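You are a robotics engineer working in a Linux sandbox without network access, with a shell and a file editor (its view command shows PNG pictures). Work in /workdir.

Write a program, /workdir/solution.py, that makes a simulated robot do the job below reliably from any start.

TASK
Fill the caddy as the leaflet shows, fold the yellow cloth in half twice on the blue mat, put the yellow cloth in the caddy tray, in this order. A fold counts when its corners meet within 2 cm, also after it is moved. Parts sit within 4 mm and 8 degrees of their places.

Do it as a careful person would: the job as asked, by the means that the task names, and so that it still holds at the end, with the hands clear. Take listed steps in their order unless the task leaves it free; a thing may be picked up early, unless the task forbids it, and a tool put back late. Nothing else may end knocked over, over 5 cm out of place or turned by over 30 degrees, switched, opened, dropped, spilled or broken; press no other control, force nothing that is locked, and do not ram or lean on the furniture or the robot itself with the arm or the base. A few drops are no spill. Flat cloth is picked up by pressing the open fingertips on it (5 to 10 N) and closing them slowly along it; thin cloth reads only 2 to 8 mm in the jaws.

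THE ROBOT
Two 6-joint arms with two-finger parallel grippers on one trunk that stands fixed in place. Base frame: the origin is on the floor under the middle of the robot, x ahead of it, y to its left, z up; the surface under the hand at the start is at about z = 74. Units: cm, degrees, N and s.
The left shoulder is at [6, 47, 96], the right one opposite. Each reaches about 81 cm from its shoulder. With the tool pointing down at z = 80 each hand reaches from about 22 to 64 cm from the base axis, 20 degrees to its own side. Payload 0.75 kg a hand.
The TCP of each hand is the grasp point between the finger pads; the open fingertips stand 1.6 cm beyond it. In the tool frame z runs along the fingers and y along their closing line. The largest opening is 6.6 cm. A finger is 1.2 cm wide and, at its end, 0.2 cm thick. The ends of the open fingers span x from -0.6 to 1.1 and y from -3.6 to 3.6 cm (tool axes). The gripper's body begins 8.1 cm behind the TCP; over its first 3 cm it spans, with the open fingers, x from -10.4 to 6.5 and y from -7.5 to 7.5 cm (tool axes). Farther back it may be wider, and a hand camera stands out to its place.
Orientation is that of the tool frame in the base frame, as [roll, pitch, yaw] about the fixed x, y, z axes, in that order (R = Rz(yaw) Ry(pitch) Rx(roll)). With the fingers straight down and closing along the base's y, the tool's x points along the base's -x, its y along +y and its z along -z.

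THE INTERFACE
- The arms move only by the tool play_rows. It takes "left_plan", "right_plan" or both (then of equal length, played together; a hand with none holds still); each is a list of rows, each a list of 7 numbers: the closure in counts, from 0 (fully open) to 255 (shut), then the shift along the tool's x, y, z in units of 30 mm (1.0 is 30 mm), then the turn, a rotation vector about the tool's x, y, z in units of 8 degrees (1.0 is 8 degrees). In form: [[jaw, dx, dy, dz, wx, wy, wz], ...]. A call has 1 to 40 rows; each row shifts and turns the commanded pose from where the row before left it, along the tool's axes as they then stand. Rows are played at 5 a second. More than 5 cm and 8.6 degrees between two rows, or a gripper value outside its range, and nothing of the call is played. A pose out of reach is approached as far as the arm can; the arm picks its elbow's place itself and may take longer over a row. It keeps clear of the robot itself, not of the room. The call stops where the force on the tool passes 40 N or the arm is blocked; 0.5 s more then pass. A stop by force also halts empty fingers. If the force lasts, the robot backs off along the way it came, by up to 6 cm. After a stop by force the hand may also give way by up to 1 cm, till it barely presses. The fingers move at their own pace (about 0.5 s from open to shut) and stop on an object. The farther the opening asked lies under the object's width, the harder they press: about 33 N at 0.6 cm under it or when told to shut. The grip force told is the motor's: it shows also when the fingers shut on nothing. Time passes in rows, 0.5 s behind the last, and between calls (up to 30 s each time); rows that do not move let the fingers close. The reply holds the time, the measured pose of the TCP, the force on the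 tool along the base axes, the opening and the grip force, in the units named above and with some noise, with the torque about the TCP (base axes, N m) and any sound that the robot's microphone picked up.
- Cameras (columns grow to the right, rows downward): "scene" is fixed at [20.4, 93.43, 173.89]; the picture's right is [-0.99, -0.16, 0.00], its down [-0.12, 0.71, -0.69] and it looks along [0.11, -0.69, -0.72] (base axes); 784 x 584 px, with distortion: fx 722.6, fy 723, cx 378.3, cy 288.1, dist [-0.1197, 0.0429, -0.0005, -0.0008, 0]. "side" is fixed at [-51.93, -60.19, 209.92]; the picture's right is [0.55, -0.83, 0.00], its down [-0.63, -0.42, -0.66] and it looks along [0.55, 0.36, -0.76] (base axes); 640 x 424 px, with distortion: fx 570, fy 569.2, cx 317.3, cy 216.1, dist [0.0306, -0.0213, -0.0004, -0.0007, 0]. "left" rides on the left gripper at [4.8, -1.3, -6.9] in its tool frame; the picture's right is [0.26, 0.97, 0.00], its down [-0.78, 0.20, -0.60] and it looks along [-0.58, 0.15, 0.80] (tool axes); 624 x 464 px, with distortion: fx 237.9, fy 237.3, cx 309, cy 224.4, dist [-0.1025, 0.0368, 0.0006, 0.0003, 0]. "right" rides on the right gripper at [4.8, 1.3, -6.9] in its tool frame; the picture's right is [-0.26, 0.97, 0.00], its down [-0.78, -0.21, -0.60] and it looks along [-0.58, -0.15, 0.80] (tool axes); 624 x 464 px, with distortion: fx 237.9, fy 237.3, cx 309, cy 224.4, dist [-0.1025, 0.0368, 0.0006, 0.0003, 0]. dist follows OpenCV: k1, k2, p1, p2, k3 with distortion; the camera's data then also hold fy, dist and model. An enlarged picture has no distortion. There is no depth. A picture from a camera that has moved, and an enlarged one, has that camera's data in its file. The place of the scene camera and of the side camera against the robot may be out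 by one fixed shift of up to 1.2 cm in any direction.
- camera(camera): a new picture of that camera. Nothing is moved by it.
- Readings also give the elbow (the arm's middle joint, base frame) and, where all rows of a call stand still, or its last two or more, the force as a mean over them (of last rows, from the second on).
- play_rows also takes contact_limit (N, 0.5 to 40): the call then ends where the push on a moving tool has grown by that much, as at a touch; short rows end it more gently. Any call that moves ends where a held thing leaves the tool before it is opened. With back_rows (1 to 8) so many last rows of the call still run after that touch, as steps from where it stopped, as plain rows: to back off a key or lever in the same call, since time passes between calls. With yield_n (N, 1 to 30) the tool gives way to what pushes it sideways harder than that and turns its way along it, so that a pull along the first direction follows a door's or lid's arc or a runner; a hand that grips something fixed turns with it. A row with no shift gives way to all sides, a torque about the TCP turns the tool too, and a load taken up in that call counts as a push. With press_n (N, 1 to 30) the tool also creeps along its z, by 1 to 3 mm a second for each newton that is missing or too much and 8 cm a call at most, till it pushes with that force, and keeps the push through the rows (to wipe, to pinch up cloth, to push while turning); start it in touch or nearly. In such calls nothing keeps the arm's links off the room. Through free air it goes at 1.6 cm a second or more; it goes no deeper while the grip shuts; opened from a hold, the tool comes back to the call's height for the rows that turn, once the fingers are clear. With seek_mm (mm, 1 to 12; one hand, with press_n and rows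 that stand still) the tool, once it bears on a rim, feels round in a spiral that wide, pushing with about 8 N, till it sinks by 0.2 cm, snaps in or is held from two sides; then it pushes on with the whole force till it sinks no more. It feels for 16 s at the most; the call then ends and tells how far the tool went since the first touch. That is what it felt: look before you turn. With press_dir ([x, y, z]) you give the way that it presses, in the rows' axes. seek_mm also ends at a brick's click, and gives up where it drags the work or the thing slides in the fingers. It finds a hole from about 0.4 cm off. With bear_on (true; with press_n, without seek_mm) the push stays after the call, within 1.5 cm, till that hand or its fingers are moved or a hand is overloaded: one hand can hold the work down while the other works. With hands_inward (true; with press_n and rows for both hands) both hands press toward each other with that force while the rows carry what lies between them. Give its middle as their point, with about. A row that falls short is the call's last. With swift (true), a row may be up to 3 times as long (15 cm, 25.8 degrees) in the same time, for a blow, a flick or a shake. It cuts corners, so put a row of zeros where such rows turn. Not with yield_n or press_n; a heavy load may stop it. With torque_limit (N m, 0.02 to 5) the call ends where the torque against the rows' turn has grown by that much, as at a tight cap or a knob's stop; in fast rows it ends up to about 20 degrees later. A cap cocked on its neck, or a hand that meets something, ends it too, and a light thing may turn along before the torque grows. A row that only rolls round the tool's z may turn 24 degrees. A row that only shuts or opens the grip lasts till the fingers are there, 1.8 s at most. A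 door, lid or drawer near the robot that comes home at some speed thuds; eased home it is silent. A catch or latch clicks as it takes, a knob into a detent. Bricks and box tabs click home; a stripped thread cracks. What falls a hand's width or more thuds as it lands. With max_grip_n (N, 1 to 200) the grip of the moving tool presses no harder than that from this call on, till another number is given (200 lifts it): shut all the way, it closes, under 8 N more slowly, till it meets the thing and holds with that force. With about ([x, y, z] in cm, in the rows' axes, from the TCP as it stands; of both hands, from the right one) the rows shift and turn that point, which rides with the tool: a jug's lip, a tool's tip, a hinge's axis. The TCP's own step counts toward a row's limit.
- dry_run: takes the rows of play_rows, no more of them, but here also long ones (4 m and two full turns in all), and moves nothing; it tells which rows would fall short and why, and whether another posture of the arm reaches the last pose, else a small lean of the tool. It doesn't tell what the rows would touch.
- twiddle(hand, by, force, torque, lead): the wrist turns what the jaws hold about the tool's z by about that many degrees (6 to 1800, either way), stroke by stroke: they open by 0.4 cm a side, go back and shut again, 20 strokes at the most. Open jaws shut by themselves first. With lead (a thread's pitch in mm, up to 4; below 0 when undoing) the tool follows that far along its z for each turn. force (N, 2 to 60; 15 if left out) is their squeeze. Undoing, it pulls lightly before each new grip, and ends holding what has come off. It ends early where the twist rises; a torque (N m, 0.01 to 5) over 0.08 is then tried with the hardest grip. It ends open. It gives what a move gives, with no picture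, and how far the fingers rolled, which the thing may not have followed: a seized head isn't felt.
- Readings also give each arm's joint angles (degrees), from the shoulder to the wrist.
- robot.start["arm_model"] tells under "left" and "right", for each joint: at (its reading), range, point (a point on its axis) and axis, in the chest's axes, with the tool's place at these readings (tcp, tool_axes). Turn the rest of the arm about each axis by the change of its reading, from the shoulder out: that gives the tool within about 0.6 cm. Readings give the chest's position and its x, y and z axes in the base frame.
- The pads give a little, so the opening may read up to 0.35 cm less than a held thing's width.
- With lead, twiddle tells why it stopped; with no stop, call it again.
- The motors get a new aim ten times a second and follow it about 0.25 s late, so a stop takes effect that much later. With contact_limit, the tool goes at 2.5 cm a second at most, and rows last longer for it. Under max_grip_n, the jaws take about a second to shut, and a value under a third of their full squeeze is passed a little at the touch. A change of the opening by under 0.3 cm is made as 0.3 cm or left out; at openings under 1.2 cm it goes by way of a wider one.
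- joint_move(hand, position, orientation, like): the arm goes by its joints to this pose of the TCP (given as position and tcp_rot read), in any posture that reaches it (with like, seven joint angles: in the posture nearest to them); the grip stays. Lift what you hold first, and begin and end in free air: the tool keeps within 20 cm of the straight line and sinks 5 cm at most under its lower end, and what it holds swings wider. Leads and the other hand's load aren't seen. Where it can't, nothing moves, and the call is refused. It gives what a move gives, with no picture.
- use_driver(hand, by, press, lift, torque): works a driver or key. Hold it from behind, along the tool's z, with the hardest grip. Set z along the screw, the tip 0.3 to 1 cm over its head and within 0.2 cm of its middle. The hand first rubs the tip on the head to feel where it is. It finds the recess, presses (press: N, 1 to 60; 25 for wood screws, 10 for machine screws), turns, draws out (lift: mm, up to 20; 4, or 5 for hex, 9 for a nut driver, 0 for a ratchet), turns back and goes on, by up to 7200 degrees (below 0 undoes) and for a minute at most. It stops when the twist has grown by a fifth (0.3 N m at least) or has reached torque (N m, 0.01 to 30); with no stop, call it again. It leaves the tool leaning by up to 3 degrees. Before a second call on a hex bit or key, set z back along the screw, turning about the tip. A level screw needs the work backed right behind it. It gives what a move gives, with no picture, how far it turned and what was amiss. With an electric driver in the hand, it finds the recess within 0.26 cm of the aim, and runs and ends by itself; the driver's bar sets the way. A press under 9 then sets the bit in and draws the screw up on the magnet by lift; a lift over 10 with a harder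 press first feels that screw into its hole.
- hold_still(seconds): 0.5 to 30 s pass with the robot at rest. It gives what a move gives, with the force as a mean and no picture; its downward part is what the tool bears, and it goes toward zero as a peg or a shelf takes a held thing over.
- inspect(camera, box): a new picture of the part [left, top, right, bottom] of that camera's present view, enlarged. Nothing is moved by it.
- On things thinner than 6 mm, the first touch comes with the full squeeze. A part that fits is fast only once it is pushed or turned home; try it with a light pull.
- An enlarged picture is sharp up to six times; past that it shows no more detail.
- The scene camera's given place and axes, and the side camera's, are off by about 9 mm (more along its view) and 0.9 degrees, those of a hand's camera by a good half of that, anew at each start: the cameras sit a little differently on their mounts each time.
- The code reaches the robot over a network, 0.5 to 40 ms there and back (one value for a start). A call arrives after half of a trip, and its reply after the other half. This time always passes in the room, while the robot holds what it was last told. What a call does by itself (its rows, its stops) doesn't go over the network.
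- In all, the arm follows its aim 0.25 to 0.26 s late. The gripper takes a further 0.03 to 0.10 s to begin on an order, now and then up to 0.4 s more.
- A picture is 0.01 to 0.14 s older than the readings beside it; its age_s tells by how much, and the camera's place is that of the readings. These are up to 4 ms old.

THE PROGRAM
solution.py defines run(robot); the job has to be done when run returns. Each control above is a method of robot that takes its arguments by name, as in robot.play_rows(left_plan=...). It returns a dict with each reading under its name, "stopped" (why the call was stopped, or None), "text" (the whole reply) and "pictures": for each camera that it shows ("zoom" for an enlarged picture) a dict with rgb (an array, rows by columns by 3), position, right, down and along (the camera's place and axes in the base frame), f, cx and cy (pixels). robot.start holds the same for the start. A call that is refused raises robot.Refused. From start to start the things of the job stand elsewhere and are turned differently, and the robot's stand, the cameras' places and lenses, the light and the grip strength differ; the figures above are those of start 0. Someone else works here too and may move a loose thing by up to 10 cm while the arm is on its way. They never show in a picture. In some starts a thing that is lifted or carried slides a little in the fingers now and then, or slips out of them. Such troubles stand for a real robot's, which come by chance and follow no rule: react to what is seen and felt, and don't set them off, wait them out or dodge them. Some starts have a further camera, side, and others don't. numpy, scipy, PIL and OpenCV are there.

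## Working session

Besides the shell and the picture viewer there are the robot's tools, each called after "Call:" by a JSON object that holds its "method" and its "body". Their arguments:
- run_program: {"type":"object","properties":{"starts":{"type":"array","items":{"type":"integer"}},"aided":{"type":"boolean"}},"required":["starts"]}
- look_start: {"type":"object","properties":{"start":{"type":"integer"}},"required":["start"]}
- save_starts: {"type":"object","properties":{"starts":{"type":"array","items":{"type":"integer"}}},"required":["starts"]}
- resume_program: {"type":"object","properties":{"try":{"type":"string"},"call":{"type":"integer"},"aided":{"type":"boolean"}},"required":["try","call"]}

Start 0 reads:
time: 0.0
left_position: [28.27, 6.76, 107.94]
left_tcp_rot: [179.3, -0.3, -180.0]
left_force: [-0.4, -0.1, -0.1]
left_torque: [-0.03, -0.02, 0.02]
left_finger_gap: 6.6
left_grasp_force: 0.0
left_joint angles: [61.1, 22.5, 0.0, 54.9, 0.0, 103.4, 61.0]
left_elbow: [14.2, 32.11, 121.41]
right_position: [36.33, -20.8, 105.22]
right_tcp_rot: [-179.4, -0.6, 179.9]
right_force: [-0.6, 0.3, 0.5]
right_torque: [-0.01, -0.06, -0.02]
right_finger_gap: 6.6
right_grasp_force: 0.1
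right_joint angles: [40.8, 8.6, 0.0, 80.6, 0.0, 91.6, 40.9]
right_elbow: [13.88, -40.2, 124.82]
chest position: [0.01, -0.01, 96.0]
chest axes: [[1.0, 0.0, 0.0], [0.0, 1.0, 0.0], [0.0, 0.0, 1.0]]
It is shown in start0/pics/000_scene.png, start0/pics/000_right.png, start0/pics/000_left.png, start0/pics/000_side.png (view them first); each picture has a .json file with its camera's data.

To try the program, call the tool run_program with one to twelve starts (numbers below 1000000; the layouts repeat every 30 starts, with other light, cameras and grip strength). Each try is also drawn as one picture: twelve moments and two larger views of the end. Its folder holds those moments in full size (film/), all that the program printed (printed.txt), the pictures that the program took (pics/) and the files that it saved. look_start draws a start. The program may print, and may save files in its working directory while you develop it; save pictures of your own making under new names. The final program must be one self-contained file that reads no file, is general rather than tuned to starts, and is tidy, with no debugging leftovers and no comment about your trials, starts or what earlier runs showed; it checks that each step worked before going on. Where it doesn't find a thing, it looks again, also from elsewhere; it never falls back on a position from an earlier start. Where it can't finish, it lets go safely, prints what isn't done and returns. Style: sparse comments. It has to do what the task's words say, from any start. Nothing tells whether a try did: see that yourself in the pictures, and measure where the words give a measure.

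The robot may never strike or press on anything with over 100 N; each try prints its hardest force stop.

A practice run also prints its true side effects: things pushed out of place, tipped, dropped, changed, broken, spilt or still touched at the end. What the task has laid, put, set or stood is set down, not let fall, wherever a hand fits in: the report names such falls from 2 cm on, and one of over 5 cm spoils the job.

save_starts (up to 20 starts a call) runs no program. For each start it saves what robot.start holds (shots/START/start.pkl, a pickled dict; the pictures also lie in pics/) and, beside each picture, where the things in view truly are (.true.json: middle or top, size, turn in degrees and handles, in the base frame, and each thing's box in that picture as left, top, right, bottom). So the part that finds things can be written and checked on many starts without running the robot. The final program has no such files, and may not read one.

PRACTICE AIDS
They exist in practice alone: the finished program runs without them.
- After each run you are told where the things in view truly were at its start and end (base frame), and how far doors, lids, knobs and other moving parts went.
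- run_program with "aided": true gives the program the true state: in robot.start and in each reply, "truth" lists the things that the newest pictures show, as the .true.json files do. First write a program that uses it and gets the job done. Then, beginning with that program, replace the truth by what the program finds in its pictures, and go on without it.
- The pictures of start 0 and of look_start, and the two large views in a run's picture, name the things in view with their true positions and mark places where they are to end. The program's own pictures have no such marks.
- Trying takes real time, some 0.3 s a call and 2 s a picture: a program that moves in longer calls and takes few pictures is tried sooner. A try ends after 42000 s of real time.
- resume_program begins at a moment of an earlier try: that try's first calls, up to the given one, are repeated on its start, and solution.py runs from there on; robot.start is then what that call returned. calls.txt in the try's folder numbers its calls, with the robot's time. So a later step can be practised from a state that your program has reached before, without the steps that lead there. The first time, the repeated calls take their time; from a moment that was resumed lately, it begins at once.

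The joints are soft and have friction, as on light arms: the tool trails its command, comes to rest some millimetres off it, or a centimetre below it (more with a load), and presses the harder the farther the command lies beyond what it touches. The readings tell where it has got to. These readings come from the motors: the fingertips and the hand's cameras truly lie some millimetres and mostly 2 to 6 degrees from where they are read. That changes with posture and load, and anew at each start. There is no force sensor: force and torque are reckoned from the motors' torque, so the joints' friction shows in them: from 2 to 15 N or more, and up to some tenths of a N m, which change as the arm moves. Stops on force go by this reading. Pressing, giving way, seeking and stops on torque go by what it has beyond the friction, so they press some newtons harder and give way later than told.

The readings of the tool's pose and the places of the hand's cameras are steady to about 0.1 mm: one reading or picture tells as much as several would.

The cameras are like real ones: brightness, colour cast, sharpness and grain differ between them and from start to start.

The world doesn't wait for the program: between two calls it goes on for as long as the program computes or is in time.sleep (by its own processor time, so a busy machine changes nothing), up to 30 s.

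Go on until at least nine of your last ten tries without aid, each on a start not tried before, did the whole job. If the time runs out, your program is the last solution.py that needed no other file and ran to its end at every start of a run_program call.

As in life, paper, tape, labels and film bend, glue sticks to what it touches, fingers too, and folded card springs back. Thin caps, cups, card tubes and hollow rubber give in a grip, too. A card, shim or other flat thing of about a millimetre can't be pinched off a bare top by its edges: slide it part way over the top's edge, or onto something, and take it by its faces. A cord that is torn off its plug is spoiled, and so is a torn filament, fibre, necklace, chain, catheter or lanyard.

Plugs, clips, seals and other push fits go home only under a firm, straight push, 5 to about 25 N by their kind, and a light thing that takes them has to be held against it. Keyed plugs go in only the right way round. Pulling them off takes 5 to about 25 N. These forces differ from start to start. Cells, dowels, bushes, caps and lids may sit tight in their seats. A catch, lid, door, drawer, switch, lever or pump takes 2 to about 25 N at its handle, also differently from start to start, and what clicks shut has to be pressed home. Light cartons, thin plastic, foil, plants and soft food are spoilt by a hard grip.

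```bash
cd /workdir; ls -laR . | head -60; cat start0/pics/*.json; nproc; free -g; python3 -c "import cv2, numpy, scipy; print(cv2.__version__, numpy.__version__, scipy.__version__)"; pip list 2>/dev/null
```

```text
.:
total 16
drwxr-xr-x  4 agent agent 4096 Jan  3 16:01 .
drwxr-xr-x 22 root  root  4096 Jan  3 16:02 ..
drwxr-xr-x  2 agent agent 4096 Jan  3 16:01 pics
drwxr-xr-x  3 agent agent 4096 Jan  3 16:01 start0

./pics:
total 8
drwxr-xr-x 2 agent agent 4096 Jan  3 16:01 .
drwxr-xr-x 4 agent agent 4096 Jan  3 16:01 ..

./start0:
total 12
drwxr-xr-x 3 agent agent 4096 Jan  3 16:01 .
drwxr-xr-x 4 agent agent 4096 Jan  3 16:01 ..
drwxr-xr-x 2 agent agent 4096 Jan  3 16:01 pics

./start0/pics:
total 1688
drwxr-xr-x 2 agent agent   4096 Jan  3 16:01 .
drwxr-xr-x 3 agent agent   4096 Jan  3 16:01 ..
-rw-r--r-- 1 agent agent    272 Jan  1  1970 000_left.json
-rw-r--r-- 1 agent agent 342631 Jan  1  1970 000_left.png
-rw-r--r-- 1 agent agent    274 Jan  1  1970 000_right.json
-rw-r--r-- 1 agent agent 432605 Jan  1  1970 000_right.png
-rw-r--r-- 1 agent agent    274 Jan  1  1970 000_scene.json
-rw-r--r-- 1 agent agent 534354 Jan  1  1970 000_scene.png
-rw-r--r-- 1 agent agent    278 Jan  1  1970 000_side.json
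-rw-r--r-- 1 agent agent 385205 Jan  1  1970 000_side.png
{"position": [23.49, 5.39, 114.99], "right": [-0.2558, 0.9667, 0.013], "down": [0.7798, 0.1984, 0.5937], "along": [0.5713, 0.1621, -0.8046], "f": 237.9, "cx": 309.0, "cy": 224.4, "fy": 237.3, "dist": [-0.1025, 0.0368, 0.0006, 0.0003, 0], "model": "radial", "age_s": 0.025}{"position": [31.68, -19.4, 112.14], "right": [0.2565, 0.9664, -0.0133], "down": [0.782, -0.1993, 0.5906], "along": [0.5681, -0.162, -0.8069], "f": 237.9, "cx": 309.0, "cy": 224.4, "fy": 237.3, "dist": [-0.1025, 0.0368, 0.0006, 0.0003, 0], "model": "radial", "age_s": 0.028}{"position": [20.4, 93.43, 173.89], "right": [-0.9864, -0.1641, 0.0], "down": [-0.118, 0.7096, -0.6947], "along": [0.114, -0.6853, -0.7193], "f": 722.6, "cx": 378.3, "cy": 288.1, "fy": 723.0, "dist": [-0.1197, 0.0429, -0.0005, -0.0008, 0], "model": "radial", "age_s": 0.085}{"position": [-51.93, -60.19, 209.92], "right": [0.5535, -0.8328, 0.0], "down": [-0.6291, -0.4181, -0.6553], "along": [0.5457, 0.3627, -0.7554], "f": 570.0, "cx": 317.3, "cy": 216.1, "fy": 569.2, "dist": [0.0306, -0.0213, -0.0004, -0.0007, 0], "model": "radial", "age_s": 0.062}2
               total        used        free      shared  buff/cache   available
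Mem:               3           0           3           0           0           3
Swap:              0           0           0
4.12.0 2.3.5 1.16.1
```

View /workdir/start0/pics/000_scene.png

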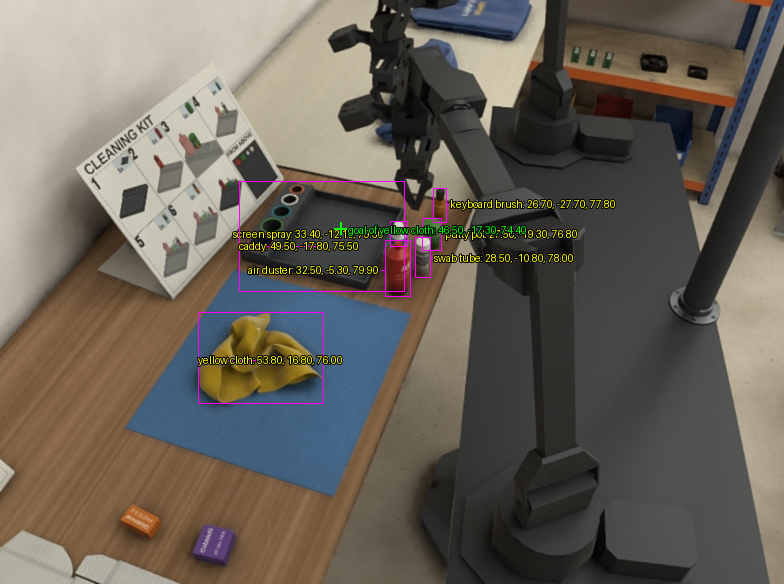

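View /workdir/start0/pics/000_right.png

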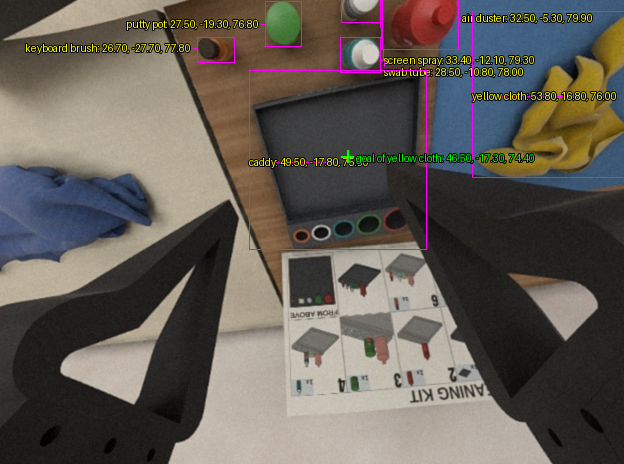

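View /workdir/start0/pics/000_left.png

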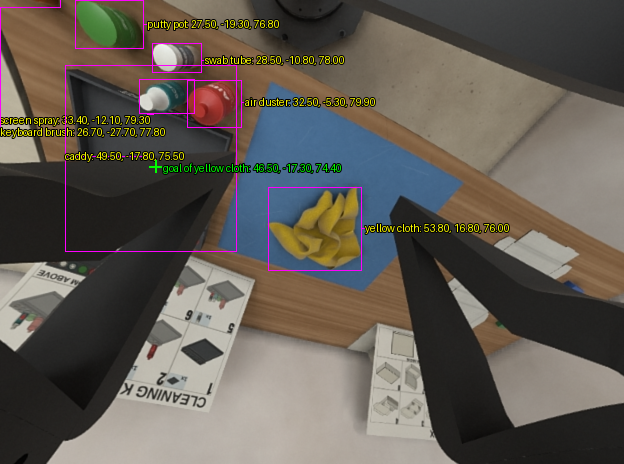

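View /workdir/start0/pics/000_side.png

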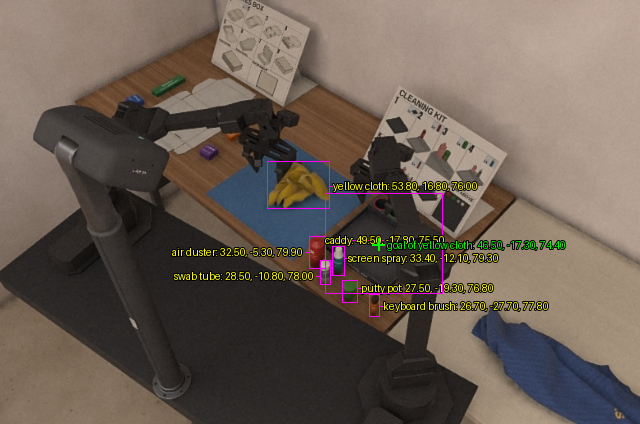

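Call:
{"method": "save_starts", "body": {"starts": [0,1,2,3,4,5,6,7,8,9,10,11,12,13,14,15,16,17,18,19]}}

```text
shots/0: start.pkl, pics/000_scene.true.json, pics/000_right.true.json, pics/000_left.true.json, pics/000_side.true.json
shots/1: start.pkl, pics/000_scene.true.json, pics/000_right.true.json, pics/000_left.true.json, pics/000_side.true.json
shots/2: start.pkl, pics/000_scene.true.json, pics/000_right.true.json, pics/000_left.true.json, pics/000_side.true.json
shots/3: start.pkl, pics/000_scene.true.json, pics/000_right.true.json, pics/000_left.true.json, pics/000_side.true.json
shots/4: start.pkl, pics/000_scene.true.json, pics/000_right.true.json, pics/000_left.true.json, pics/000_side.true.json
shots/5: start.pkl, pics/000_scene.true.json, pics/000_right.true.json, pics/000_left.true.json, pics/000_side.true.json
shots/6: start.pkl, pics/000_scene.true.json, pics/000_right.true.json, pics/000_left.true.json, pics/000_side.true.json
shots/7: start.pkl, pics/000_scene.true.json, pics/000_right.true.json, pics/000_left.true.json, pics/000_side.true.json
shots/8: start.pkl, pics/000_scene.true.json, pics/000_right.true.json, pics/000_left.true.json, pics/000_side.true.json
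shots/9: start.pkl, pics/000_scene.true.json, pics/000_right.true.json, pics/000_left.true.json, pics/000_side.true.json
shots/10: start.pkl, pics/000_scene.true.json, pics/000_right.true.json, pics/000_left.true.json, pics/000_side.true.json
shots/11: start.pkl, pics/000_scene.true.json, pics/000_right.true.json, pics/000_left.true.json, pics/000_side.true.json
shots/12: start.pkl, pics/000_scene.true.json, pics/000_right.true.json, pics/000_left.true.json, pics/000_side.true.json
shots/13: start.pkl, pics/000_scene.true.json, pics/000_right.true.json, pics/000_left.true.json, pics/000_side.true.json
shots/14: start.pkl, pics/000_scene.true.json, pics/000_right.true.json, pics/000_left.true.json, pics/000_side.true.json
shots/15: start.pkl, pics/000_scene.true.json, pics/000_right.true.json, pics/000_left.true.json, pics/000_side.true.json
shots/16: start.pkl, pics/000_scene.true.json, pics/000_right.true.json, pics/000_left.true.json, pics/000_side.true.json
shots/17: start.pkl, pics/000_scene.true.json, pics/000_right.true.json, pics/000_left.true.json, pics/000_side.true.json
shots/18: start.pkl, pics/000_scene.true.json, pics/000_right.true.json, pics/000_left.true.json, pics/000_side.true.json
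shots/19: start.pkl, pics/000_scene.true.json, pics/000_right.true.json, pics/000_left.true.json, pics/000_side.true.json
```

Call:
{"method": "save_starts", "body": {"starts": [20,21,22,23,24,25,26,27,28,29]}}

```text
shots/20: start.pkl, pics/000_scene.true.json, pics/000_right.true.json, pics/000_left.true.json, pics/000_side.true.json
shots/21: start.pkl, pics/000_scene.true.json, pics/000_right.true.json, pics/000_left.true.json, pics/000_side.true.json
shots/22: start.pkl, pics/000_scene.true.json, pics/000_right.true.json, pics/000_left.true.json, pics/000_side.true.json
shots/23: start.pkl, pics/000_scene.true.json, pics/000_right.true.json, pics/000_left.true.json, pics/000_side.true.json
shots/24: start.pkl, pics/000_scene.true.json, pics/000_right.true.json, pics/000_left.true.json, pics/000_side.true.json
shots/25: start.pkl, pics/000_scene.true.json, pics/000_right.true.json, pics/000_left.true.json, pics/000_side.true.json
shots/26: start.pkl, pics/000_scene.true.json, pics/000_right.true.json, pics/000_left.true.json, pics/000_side.true.json
shots/27: start.pkl, pics/000_scene.true.json, pics/000_right.true.json, pics/000_left.true.json, pics/000_side.true.json
shots/28: start.pkl, pics/000_scene.true.json, pics/000_right.true.json, pics/000_left.true.json, pics/000_side.true.json
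shots/29: start.pkl, pics/000_scene.true.json, pics/000_right.true.json, pics/000_left.true.json, pics/000_side.true.json
```

```bash
cd /workdir; ls -la shots/0 shots/0/pics; for f in shots/0/pics/*.true.json; do echo $f; cat $f; echo; done; python3 -c "
import pickle
d=pickle.load(open('shots/0/start.pkl','rb'))
for k,v in d.items():
    if k=='pictures':
        for c,p in v.items():
            print(c,{kk:(vv if kk!='rgb' else vv.shape) for kk,vv in p.items()})
    else: print(k,repr(v))
"
```

```text
shots/0:
total 3852
drwxr-xr-x  3 agent agent    4096 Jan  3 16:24 .
drwxr-xr-x 32 agent agent    4096 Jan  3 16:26 ..
drwxr-xr-x  2 agent agent    4096 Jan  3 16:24 pics
-rw-r--r--  1 agent agent 3930285 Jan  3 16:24 start.pkl

shots/0/pics:
total 1748
drwxr-xr-x 2 agent agent   4096 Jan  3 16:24 .
drwxr-xr-x 3 agent agent   4096 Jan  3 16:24 ..
-rw-r--r-- 1 agent agent    272 Jan  1  1970 000_left.json
-rw-r--r-- 1 agent agent 346974 Jan  1  1970 000_left.png
-rw-r--r-- 1 agent agent   1472 Jan  1  1970 000_left.true.json
-rw-r--r-- 1 agent agent    274 Jan  1  1970 000_right.json
-rw-r--r-- 1 agent agent 446232 Jan  1  1970 000_right.png
-rw-r--r-- 1 agent agent   1474 Jan  1  1970 000_right.true.json
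-rw-r--r-- 1 agent agent    274 Jan  1  1970 000_scene.json
-rw-r--r-- 1 agent agent 555089 Jan  1  1970 000_scene.png
-rw-r--r-- 1 agent agent   1485 Jan  1  1970 000_scene.true.json
-rw-r--r-- 1 agent agent    278 Jan  1  1970 000_side.json
-rw-r--r-- 1 agent agent 394307 Jan  1  1970 000_side.png
-rw-r--r-- 1 agent agent   1485 Jan  1  1970 000_side.true.json
shots/0/pics/000_left.true.json
{"time_s": 0.0, "things": [{"name": "air duster", "centre": [32.5, -5.3, 79.9], "size": [4.4, 4.4, 11.8], "yaw": -26.0, "tilt": 0, "foot_top_z": [74.0, 85.8], "box": [187, 80, 241, 127]}, {"name": "putty pot", "centre": [27.5, -19.3, 76.8], "size": [3.8, 3.8, 5.6], "yaw": 145.0, "tilt": 0, "foot_top_z": [74.0, 79.6], "box": [75, 0, 143, 48]}, {"name": "screen spray", "centre": [33.4, -12.1, 79.3], "size": [3.2, 3.2, 10.6], "yaw": 169.0, "tilt": 0, "foot_top_z": [74.0, 84.6], "box": [139, 79, 194, 113]}, {"name": "swab tube", "centre": [28.5, -10.8, 78.0], "size": [2.7, 2.7, 8.1], "yaw": -97.0, "tilt": 0, "foot_top_z": [74.0, 82.1], "box": [152, 43, 201, 72]}, {"name": "keyboard brush", "centre": [26.7, -27.7, 77.8], "size": [2.2, 2.2, 7.7], "yaw": -112.0, "tilt": 0, "foot_top_z": [74.0, 81.7], "box": [-68, -51, 60, 7]}, {"name": "yellow cloth", "centre": [53.8, 16.8, 76.0], "corners": [[60.6, 10.0, 74.4], [57.9, 26.8, 75.7], [41.8, 19.5, 75.6], [55.4, 5.0, 74.3]], "top_z": 80.8, "own_corners": [[41.8, 19.5, 75.6], [45.9, 15.8, 74.3], [55.4, 5.0, 74.3], [58.7, 21.7, 77.6]], "lies_open": 0.29, "box": [268, 187, 361, 270]}, {"name": "blue mat", "top": [50.5, 17.5, 74.2], "size": [39.6, 36.6], "yaw": -100.0}, {"name": "caddy tray", "top": [46.5, -17.3, 74.4], "size": [23.0, 19.8], "yaw": -100.0}, {"name": "caddy", "centre": [49.5, -17.8, 75.5], "size": [24.0, 26.8, 3.0], "yaw": -100.0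, "tilt": 0, "foot_top_z": [74.0, 77.0], "box": [65, 65, 236, 251]}]}
shots/0/pics/000_right.true.json
{"time_s": 0.0, "things": [{"name": "air duster", "centre": [32.5, -5.3, 79.9], "size": [4.4, 4.4, 11.8], "yaw": -26.0, "tilt": 0, "foot_top_z": [74.0, 85.8], "box": [382, -15, 458, 49]}, {"name": "putty pot", "centre": [27.5, -19.3, 76.8], "size": [3.8, 3.8, 5.6], "yaw": 145.0, "tilt": 0, "foot_top_z": [74.0, 79.6], "box": [265, 1, 301, 46]}, {"name": "screen spray", "centre": [33.4, -12.1, 79.3], "size": [3.2, 3.2, 10.6], "yaw": 169.0, "tilt": 0, "foot_top_z": [74.0, 84.6], "box": [340, 37, 380, 72]}, {"name": "swab tube", "centre": [28.5, -10.8, 78.0], "size": [2.7, 2.7, 8.1], "yaw": -97.0, "tilt": 0, "foot_top_z": [74.0, 82.1], "box": [341, -15, 380, 22]}, {"name": "keyboard brush", "centre": [26.7, -27.7, 77.8], "size": [2.2, 2.2, 7.7], "yaw": -112.0, "tilt": 0, "foot_top_z": [74.0, 81.7], "box": [197, 37, 234, 62]}, {"name": "yellow cloth", "centre": [53.8, 16.8, 76.0], "corners": [[60.6, 10.0, 74.4], [57.9, 26.8, 75.7], [41.8, 19.5, 75.6], [55.4, 5.0, 74.3]], "top_z": 80.8, "own_corners": [[41.8, 19.5, 75.6], [45.9, 15.8, 74.3], [55.4, 5.0, 74.3], [58.7, 21.7, 77.6]], "lies_open": 0.29, "box": [472, 11, 652, 177]}, {"name": "blue mat", "top": [50.5, 17.5, 74.2], "size": [39.6, 36.6], "yaw": -100.0}, {"name": "caddy tray", "top": [46.5, -17.3, 74.4], "size": [23.0, 19.8], "yaw": -100.0}, {"name": "caddy", "centre": [49.5, -17.8, 75.5], "size": [24.0, 26.8, 3.0], "yaw": -100.0, "tilt": 0, "foot_top_z": [74.0, 77.0], "box": [249, 70, 426, 249]}]}
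shots/0/pics/000_scene.true.json
{"time_s": 0.0, "things": [{"name": "air duster", "centre": [32.5, -5.3, 79.9], "size": [4.4, 4.4, 11.8], "yaw": -26.0, "tilt": 0, "foot_top_z": [74.0, 85.8], "box": [385, 240, 410, 296]}, {"name": "putty pot", "centre": [27.5, -19.3, 76.8], "size": [3.8, 3.8, 5.6], "yaw": 145.0, "tilt": 0, "foot_top_z": [74.0, 79.6], "box": [422, 218, 441, 250]}, {"name": "screen spray", "centre": [33.4, -12.1, 79.3], "size": [3.2, 3.2, 10.6], "yaw": 169.0, "tilt": 0, "foot_top_z": [74.0, 84.6], "box": [390, 221, 407, 246]}, {"name": "swab tube", "centre": [28.5, -10.8, 78.0], "size": [2.7, 2.7, 8.1], "yaw": -97.0, "tilt": 0, "foot_top_z": [74.0, 82.1], "box": [415, 237, 430, 277]}, {"name": "keyboard brush", "centre": [26.7, -27.7, 77.8], "size": [2.2, 2.2, 7.7], "yaw": -112.0, "tilt": 0, "foot_top_z": [74.0, 81.7], "box": [433, 188, 446, 222]}, {"name": "yellow cloth", "centre": [53.8, 16.8, 76.0], "corners": [[60.6, 10.0, 74.4], [57.9, 26.8, 75.7], [41.8, 19.5, 75.6], [55.4, 5.0, 74.3]], "top_z": 80.8, "own_corners": [[41.8, 19.5, 75.6], [45.9, 15.8, 74.3], [55.4, 5.0, 74.3], [58.7, 21.7, 77.6]], "lies_open": 0.29, "box": [198, 312, 323, 403]}, {"name": "blue mat", "top": [50.5, 17.5, 74.2], "size": [39.6, 36.6], "yaw": -100.0}, {"name": "caddy tray", "top": [46.5, -17.3, 74.4], "size": [23.0, 19.8], "yaw": -100.0}, {"name": "caddy", "centre": [49.5, -17.8, 75.5], "size": [24.0, 26.8, 3.0], "yaw": -100.0, "tilt": 0, "foot_top_z": [74.0, 77.0], "box": [239, 181, 404, 291]}]}
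shots/0/pics/000_side.true.json
{"time_s": 0.0, "things": [{"name": "air duster", "centre": [32.5, -5.3, 79.9], "size": [4.4, 4.4, 11.8], "yaw": -26.0, "tilt": 0, "foot_top_z": [74.0, 85.8], "box": [309, 236, 325, 268]}, {"name": "putty pot", "centre": [27.5, -19.3, 76.8], "size": [3.8, 3.8, 5.6], "yaw": 145.0, "tilt": 0, "foot_top_z": [74.0, 79.6], "box": [342, 280, 357, 302]}, {"name": "screen spray", "centre": [33.4, -12.1, 79.3], "size": [3.2, 3.2, 10.6], "yaw": 169.0, "tilt": 0, "foot_top_z": [74.0, 84.6], "box": [332, 246, 344, 275]}, {"name": "swab tube", "centre": [28.5, -10.8, 78.0], "size": [2.7, 2.7, 8.1], "yaw": -97.0, "tilt": 0, "foot_top_z": [74.0, 82.1], "box": [320, 260, 330, 284]}, {"name": "keyboard brush", "centre": [26.7, -27.7, 77.8], "size": [2.2, 2.2, 7.7], "yaw": -112.0, "tilt": 0, "foot_top_z": [74.0, 81.7], "box": [369, 294, 379, 316]}, {"name": "yellow cloth", "centre": [53.8, 16.8, 76.0], "corners": [[60.6, 10.0, 74.4], [57.9, 26.8, 75.7], [41.8, 19.5, 75.6], [55.4, 5.0, 74.3]], "top_z": 80.8, "own_corners": [[41.8, 19.5, 75.6], [45.9, 15.8, 74.3], [55.4, 5.0, 74.3], [58.7, 21.7, 77.6]], "lies_open": 0.29, "box": [267, 161, 329, 208]}, {"name": "blue mat", "top": [50.5, 17.5, 74.2], "size": [39.6, 36.6], "yaw": -100.0}, {"name": "caddy tray", "top": [46.5, -17.3, 74.4], "size": [23.0, 19.8], "yaw": -100.0}, {"name": "caddy", "centre": [49.5, -17.8, 75.5], "size": [24.0, 26.8, 3.0], "yaw": -100.0, "tilt": 0, "foot_top_z": [74.0, 77.0], "box": [325, 193, 442, 293]}]}
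stopped None
text 'time: 0.0\nleft_position: [28.27, 6.76, 107.94]\nleft_tcp_rot: [179.3, -0.3, -180.0]\nleft_force: [-0.4, -0.1, -0.1]\nleft_torque: [-0.03, -0.02, 0.02]\nleft_finger_gap: 6.6\nleft_grasp_force: 0.0\nleft_joint angles: [61.1, 22.5, 0.0, 54.9, 0.0, 103.4, 61.0]\nleft_elbow: [14.2, 32.11, 121.41]\nright_position: [36.33, -20.8, 105.22]\nright_tcp_rot: [-179.4, -0.6, 179.9]\nright_force: [-0.6, 0.3, 0.5]\nright_torque: [-0.01, -0.06, -0.02]\nright_finger_gap: 6.6\nright_grasp_force: 0.1\nright_joint angles: [40.8, 8.6, 0.0, 80.6, 0.0, 91.6, 40.9]\nright_elbow: [13.88, -40.2, 124.82]\nchest position: [0.01, -0.01, 96.0]\nchest axes: [[1.0, 0.0, 0.0], [0.0, 1.0, 0.0], [0.0, 0.0, 1.0]]'
time 0.0
left_position [28.27, 6.76, 107.94]
left_tcp_rot [179.3, -0.3, -180.0]
left_force [-0.4, -0.1, -0.1]
left_torque [-0.03, -0.02, 0.02]
left_finger_gap 6.6
left_grasp_force 0.0
left_joint angles [61.1, 22.5, 0.0, 54.9, 0.0, 103.4, 61.0]
left_elbow [14.2, 32.11, 121.41]
right_position [36.33, -20.8, 105.22]
right_tcp_rot [-179.4, -0.6, 179.9]
right_force [-0.6, 0.3, 0.5]
right_torque [-0.01, -0.06, -0.02]
right_finger_gap 6.6
right_grasp_force 0.1
right_joint angles [40.8, 8.6, 0.0, 80.6, 0.0, 91.6, 40.9]
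right_elbow [13.88, -40.2, 124.82]
chest position [0.01, -0.01, 96.0]
chest axes [[1.0, 0.0, 0.0], [0.0, 1.0, 0.0], [0.0, 0.0, 1.0]]
scene {'position': array([ 20.4 ,  93.43, 173.89]), 'right': array([-0.9864, -0.1641,  0.    ]), 'down': array([-0.118 ,  0.7096, -0.6947]), 'along': array([ 0.114 , -0.6853, -0.7193]), 'f': 722.6, 'cx': 378.3, 'cy': 288.1, 'fy': 723.0, 'dist': array([-0.1197,  0.0429, -0.0005, -0.0008,  0.    ]), 'model': 'radial', 'age_s': 0.085, 'rgb': (584, 784, 3)}
right {'position': array([ 31.68, -19.4 , 112.14]), 'right': array([ 0.2565,  0.9664, -0.0133]), 'down': array([ 0.782 , -0.1993,  0.5906]), 'along': array([ 0.5681, -0.162 , -0.8069]), 'f': 237.9, 'cx': 309.0, 'cy': 224.4, 'fy': 237.3, 'dist': array([-0.1025,  0.0368,  0.0006,  0.0003,  0.    ]), 'model': 'radial', 'age_s': 0.028, 'rgb': (464, 624, 3)}
left {'position': array([ 23.49,   5.39, 114.99]), 'right': array([-0.2558,  0.9667,  0.013 ]), 'down': array([0.7798, 0.1984, 0.5937]), 'along': array([ 0.5713,  0.1621, -0.8046]), 'f': 237.9, 'cx': 309.0, 'cy': 224.4, 'fy': 237.3, 'dist': array([-0.1025,  0.0368,  0.0006,  0.0003,  0.    ]), 'model': 'radial', 'age_s': 0.025, 'rgb': (464, 624, 3)}
side {'position': array([-51.93, -60.19, 209.92]), 'right': array([ 0.5535, -0.8328,  0.    ]), 'down': array([-0.6291, -0.4181, -0.6553]), 'along': array([ 0.5457,  0.3627, -0.7554]), 'f': 570.0, 'cx': 317.3, 'cy': 216.1, 'fy': 569.2, 'dist': array([ 0.0306, -0.0213, -0.0004, -0.0007,  0.    ]), 'model': 'radial', 'age_s': 0.062, 'rgb': (424, 640, 3)}
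arm_model {'left': {'at': [61.07, 22.55, 0.0, 54.93, -0.02, 103.36, 61.0], 'range': [[-175.0, 175.0], [-104.0, 70.0], [0.0, 0.0], [2.0, 178.0], [-175.0, 175.0], [-105.0, 126.0], [-175.0, 175.0]], 'point': [[6.0, 47.0, -4.81], [6.0, 47.0, 0.0], [6.0, 47.0, 0.0], [14.23, 32.12, 25.42], [23.67, 15.03, 29.76], [28.39, 6.49, 31.93], [28.32, 6.62, 21.46]], 'axis': [[0.0, 0.0, -1.0], [0.8752, 0.4838, 0.0], [0.0, 0.0, 0.0], [0.8752, 0.4838, 0.0], [-0.4723, 0.8544, -0.2168], [0.8752, 0.4838, 0.0003], [0.0067, -0.0129, 0.9999]], 'slides': [False, False, False, False, False, False, False], 'tcp': [28.27, 6.75, 11.96], 'tool_axes': [[-1.0, 0.0003, 0.006], [0.0003, 0.9999, 0.0129], [-0.0059, 0.0129, -0.9999]]}, 'right': {'at': [40.84, 8.63, 0.0, 80.57, -0.02, 91.64, 40.85], 'range': [[-175.0, 175.0], [-104.0, 70.0], [0.0, 0.0], [2.0, 178.0], [-175.0, 175.0], [-105.0, 126.0], [-175.0, 175.0]], 'point': [[6.0, -47.0, -4.8], [6.0, -47.0, 0.0], [6.0, -47.0, 0.0], [13.86, -40.21, 28.77], [28.99, -27.13, 29.05], [36.55, -20.59, 29.19], [36.44, -20.69, 18.71]], 'axis': [[0.0, 0.0, 1.0], [-0.6539, 0.7565, 0.0], [0.0, 0.0, 0.0], [-0.6539, 0.7565, 0.0], [0.7565, 0.6539, 0.014], [-0.6539, 0.7566, -0.0003], [-0.0108, -0.0098, -0.9999]], 'slides': [False, False, False, False, False, False, False], 'tcp': [36.34, -20.79, 9.21], 'tool_axes': [[-0.9999, 0.0011, 0.01], [0.001, 1.0, -0.0098], [-0.01, -0.0098, -0.9999]]}}
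```

```bash
cd /workdir; mkdir -p dev view; cat > dev/mont.py <<'E'
import sys, cv2, numpy as np
def mont(files, out, cols=3, scale=1.0, labels=None):
    ims=[]
    for i,f in enumerate(files):
        im=cv2.imread(f) if isinstance(f,str) else f.copy()
        if scale!=1: im=cv2.resize(im,None,fx=scale,fy=scale,interpolation=cv2.INTER_AREA if scale<1 else cv2.INTER_CUBIC)
        lab = labels[i] if labels else (f[-40:] if isinstance(f,str) else str(i))
        cv2.putText(im,lab,(4,14),cv2.FONT_HERSHEY_SIMPLEX,0.45,(0,0,0),3); cv2.putText(im,lab,(4,14),cv2.FONT_HERSHEY_SIMPLEX,0.45,(255,255,255),1)
        ims.append(im)
    h=max(i.shape[0] for i in ims); w=max(i.shape[1] for i in ims)
    rows=(len(ims)+cols-1)//cols
    M=np.zeros((rows*h,cols*w,3),np.uint8)
    for k,im in enumerate(ims):
        r,c=divmod(k,cols); M[r*h:r*h+im.shape[0],c*w:c*w+im.shape[1]]=im
    cv2.imwrite(out,M)
if __name__=='__main__':
    mont(sys.argv[4:],sys.argv[1],int(sys.argv[2]),float(sys.argv[3]))
E
python3 dev/mont.py view/a.png 3 0.8 shots/{1,2,3,4,5,6,7,8,9}/pics/000_scene.png
python3 - <<'E'
import json,pickle
for s in range(30):
    d=pickle.load(open(f'shots/{s}/start.pkl','rb'))
    T={}
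    for c in ['scene','left','right','side']:
        try:
            for t in json.load(open(f'shots/{s}/pics/000_{c}.true.json'))['things']: T[t['name']]=t
        except Exception as e: pass
    print(s,list(d['pictures']),d['pictures']['scene']['position'],d['left_position'],d['right_position'])
    for n,t in T.items():
        if 'cloth' in n: print('    ',n,t['centre'],t['top_z'],t['lies_open'])
        else: print('    ',n,t.get('centre',t.get('top')),t['size'],t['yaw'],t.get('tilt',''))
    if s==5: break
E
```

```text
0 ['scene', 'right', 'left', 'side'] [ 20.4   93.43 173.89] [28.27, 6.76, 107.94] [36.33, -20.8, 105.22]
     air duster [32.5, -5.3, 79.9] [4.4, 4.4, 11.8] -26.0 0
     putty pot [27.5, -19.3, 76.8] [3.8, 3.8, 5.6] 145.0 0
     screen spray [33.4, -12.1, 79.3] [3.2, 3.2, 10.6] 169.0 0
     swab tube [28.5, -10.8, 78.0] [2.7, 2.7, 8.1] -97.0 0
     keyboard brush [26.7, -27.7, 77.8] [2.2, 2.2, 7.7] -112.0 0
     yellow cloth [53.8, 16.8, 76.0] 80.8 0.29
     blue mat [50.5, 17.5, 74.2] [39.6, 36.6] -100.0 
     caddy tray [46.5, -17.3, 74.4] [23.0, 19.8] -100.0 
     caddy [49.5, -17.8, 75.5] [24.0, 26.8, 3.0] -100.0 0
1 ['scene', 'right', 'left', 'side'] [-23.91  77.79 213.21] [34.65, 7.29, 98.0] [42.49, -32.11, 97.77]
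     air duster [43.4, -20.6, 79.9] [4.4, 4.4, 11.8] -82.0 0
     putty pot [45.1, -33.1, 76.8] [3.8, 3.8, 5.6] -88.0 0
     screen spray [52.8, -33.4, 79.3] [3.2, 3.2, 10.6] 40.0 0
     swab tube [39.1, -12.0, 78.0] [2.7, 2.7, 8.1] -59.0 0
     keyboard brush [43.0, -28.3, 77.8] [2.2, 2.2, 7.7] 9.0 0
     yellow cloth [47.4, 23.9, 76.2] 80.2 0.23
     blue mat [48.1, 17.8, 74.2] [39.6, 36.6] -76.0 
     caddy [61.5, -14.9, 75.5] [24.0, 26.8, 3.0] -76.0 0
2 ['scene', 'right', 'left', 'side'] [ 20.23 -70.49 145.91] [35.05, 5.41, 101.33] [37.71, -25.06, 103.41]
     air duster [24.9, -6.6, 79.9] [4.4, 4.4, 11.8] -151.0 0
     putty pot [33.7, -29.9, 76.8] [3.8, 3.8, 5.6] 14.0 0
     screen spray [24.2, -28.8, 79.3] [3.2, 3.2, 10.6] -54.0 0
     swab tube [25.6, -13.4, 78.0] [2.7, 2.7, 8.1] -177.0 0
     keyboard brush [22.2, -20.0, 77.8] [2.2, 2.2, 7.7] 65.0 0
     yellow cloth [39.4, 22.4, 76.4] 81.4 0.21
     blue mat [41.6, 21.3, 74.2] [39.6, 36.6] -94.0 
     caddy tray [40.9, -13.8, 74.4] [23.0, 19.8] -94.0 
     caddy [43.9, -14.0, 75.5] [24.0, 26.8, 3.0] -94.0 0
3 ['scene', 'right', 'left', 'side'] [  1.75  51.65 154.13] [34.23, 9.04, 101.81] [43.55, -27.35, 102.22]
     air duster [35.4, -9.6, 79.9] [4.4, 4.4, 11.8] -48.0 0
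     putty pot [40.9, -32.1, 76.8] [3.8, 3.8, 5.6] 31.0 0
     screen spray [34.1, -31.0, 79.3] [3.2, 3.2, 10.6] 139.0 0
     swab tube [34.9, -16.8, 78.0] [2.7, 2.7, 8.1] 86.0 0
     keyboard brush [39.1, -23.8, 77.8] [2.2, 2.2, 7.7] 15.0 0
     yellow cloth [51.5, 12.3, 76.4] 81.4 0.22
     blue mat [48.1, 19.7, 74.2] [39.6, 36.6] -87.0 
     caddy tray [52.1, -15.1, 74.4] [23.0, 19.8] -87.0 
     caddy [55.1, -14.9, 75.5] [24.0, 26.8, 3.0] -87.0 0
4 ['scene', 'right', 'left', 'side'] [ 71.65 -47.87 143.82] [47.56, 34.95, 100.22] [34.97, -5.67, 101.59]
     air duster [30.9, 6.4, 79.9] [4.4, 4.4, 11.8] -169.0 0
     putty pot [33.5, -8.3, 76.8] [3.8, 3.8, 5.6] -43.0 0
     screen spray [32.1, -14.6, 79.3] [3.2, 3.2, 10.6] -85.0 0
     swab tube [24.3, 12.5, 78.0] [2.7, 2.7, 8.1] -15.0 0
     keyboard brush [29.7, -1.9, 77.8] [2.2, 2.2, 7.7] 179.0 0
     yellow cloth [47.7, 37.2, 76.3] 81.3 0.25
     blue mat [40.6, 37.5, 74.2] [39.6, 36.6] -82.0 
     caddy tray [47.7, 3.1, 74.4] [23.0, 19.8] -82.0 
     caddy [50.7, 3.6, 75.5] [24.0, 26.8, 3.0] -82.0 0
     leaflet [79.0, 13.8, 87.3] [42.0, 19.3, 26.5] -75.0 0
5 ['scene', 'right', 'left', 'side'] [ 40.84 -89.1  181.55] [34.9, 5.86, 99.65] [30.17, -18.59, 108.21]
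     air duster [41.9, -18.7, 79.9] [4.4, 4.4, 11.8] 151.0 0
     putty pot [44.8, -30.2, 76.8] [3.8, 3.8, 5.6] 88.0 0
     screen spray [46.7, -36.0, 79.3] [3.2, 3.2, 10.6] 101.0 0
     swab tube [39.9, -11.6, 78.0] [2.7, 2.7, 8.1] -14.0 0
     keyboard brush [43.5, -24.9, 77.8] [2.2, 2.2, 7.7] 76.0 0
     yellow cloth [49.1, 21.8, 76.3] 81.7 0.27
     blue mat [48.7, 17.0, 74.2] [39.6, 36.6] -78.0 
     caddy tray [57.8, -16.9, 74.4] [23.0, 19.8] -78.0 
     caddy [60.7, -16.3, 75.5] [24.0, 26.8, 3.0] -78.0 0
```

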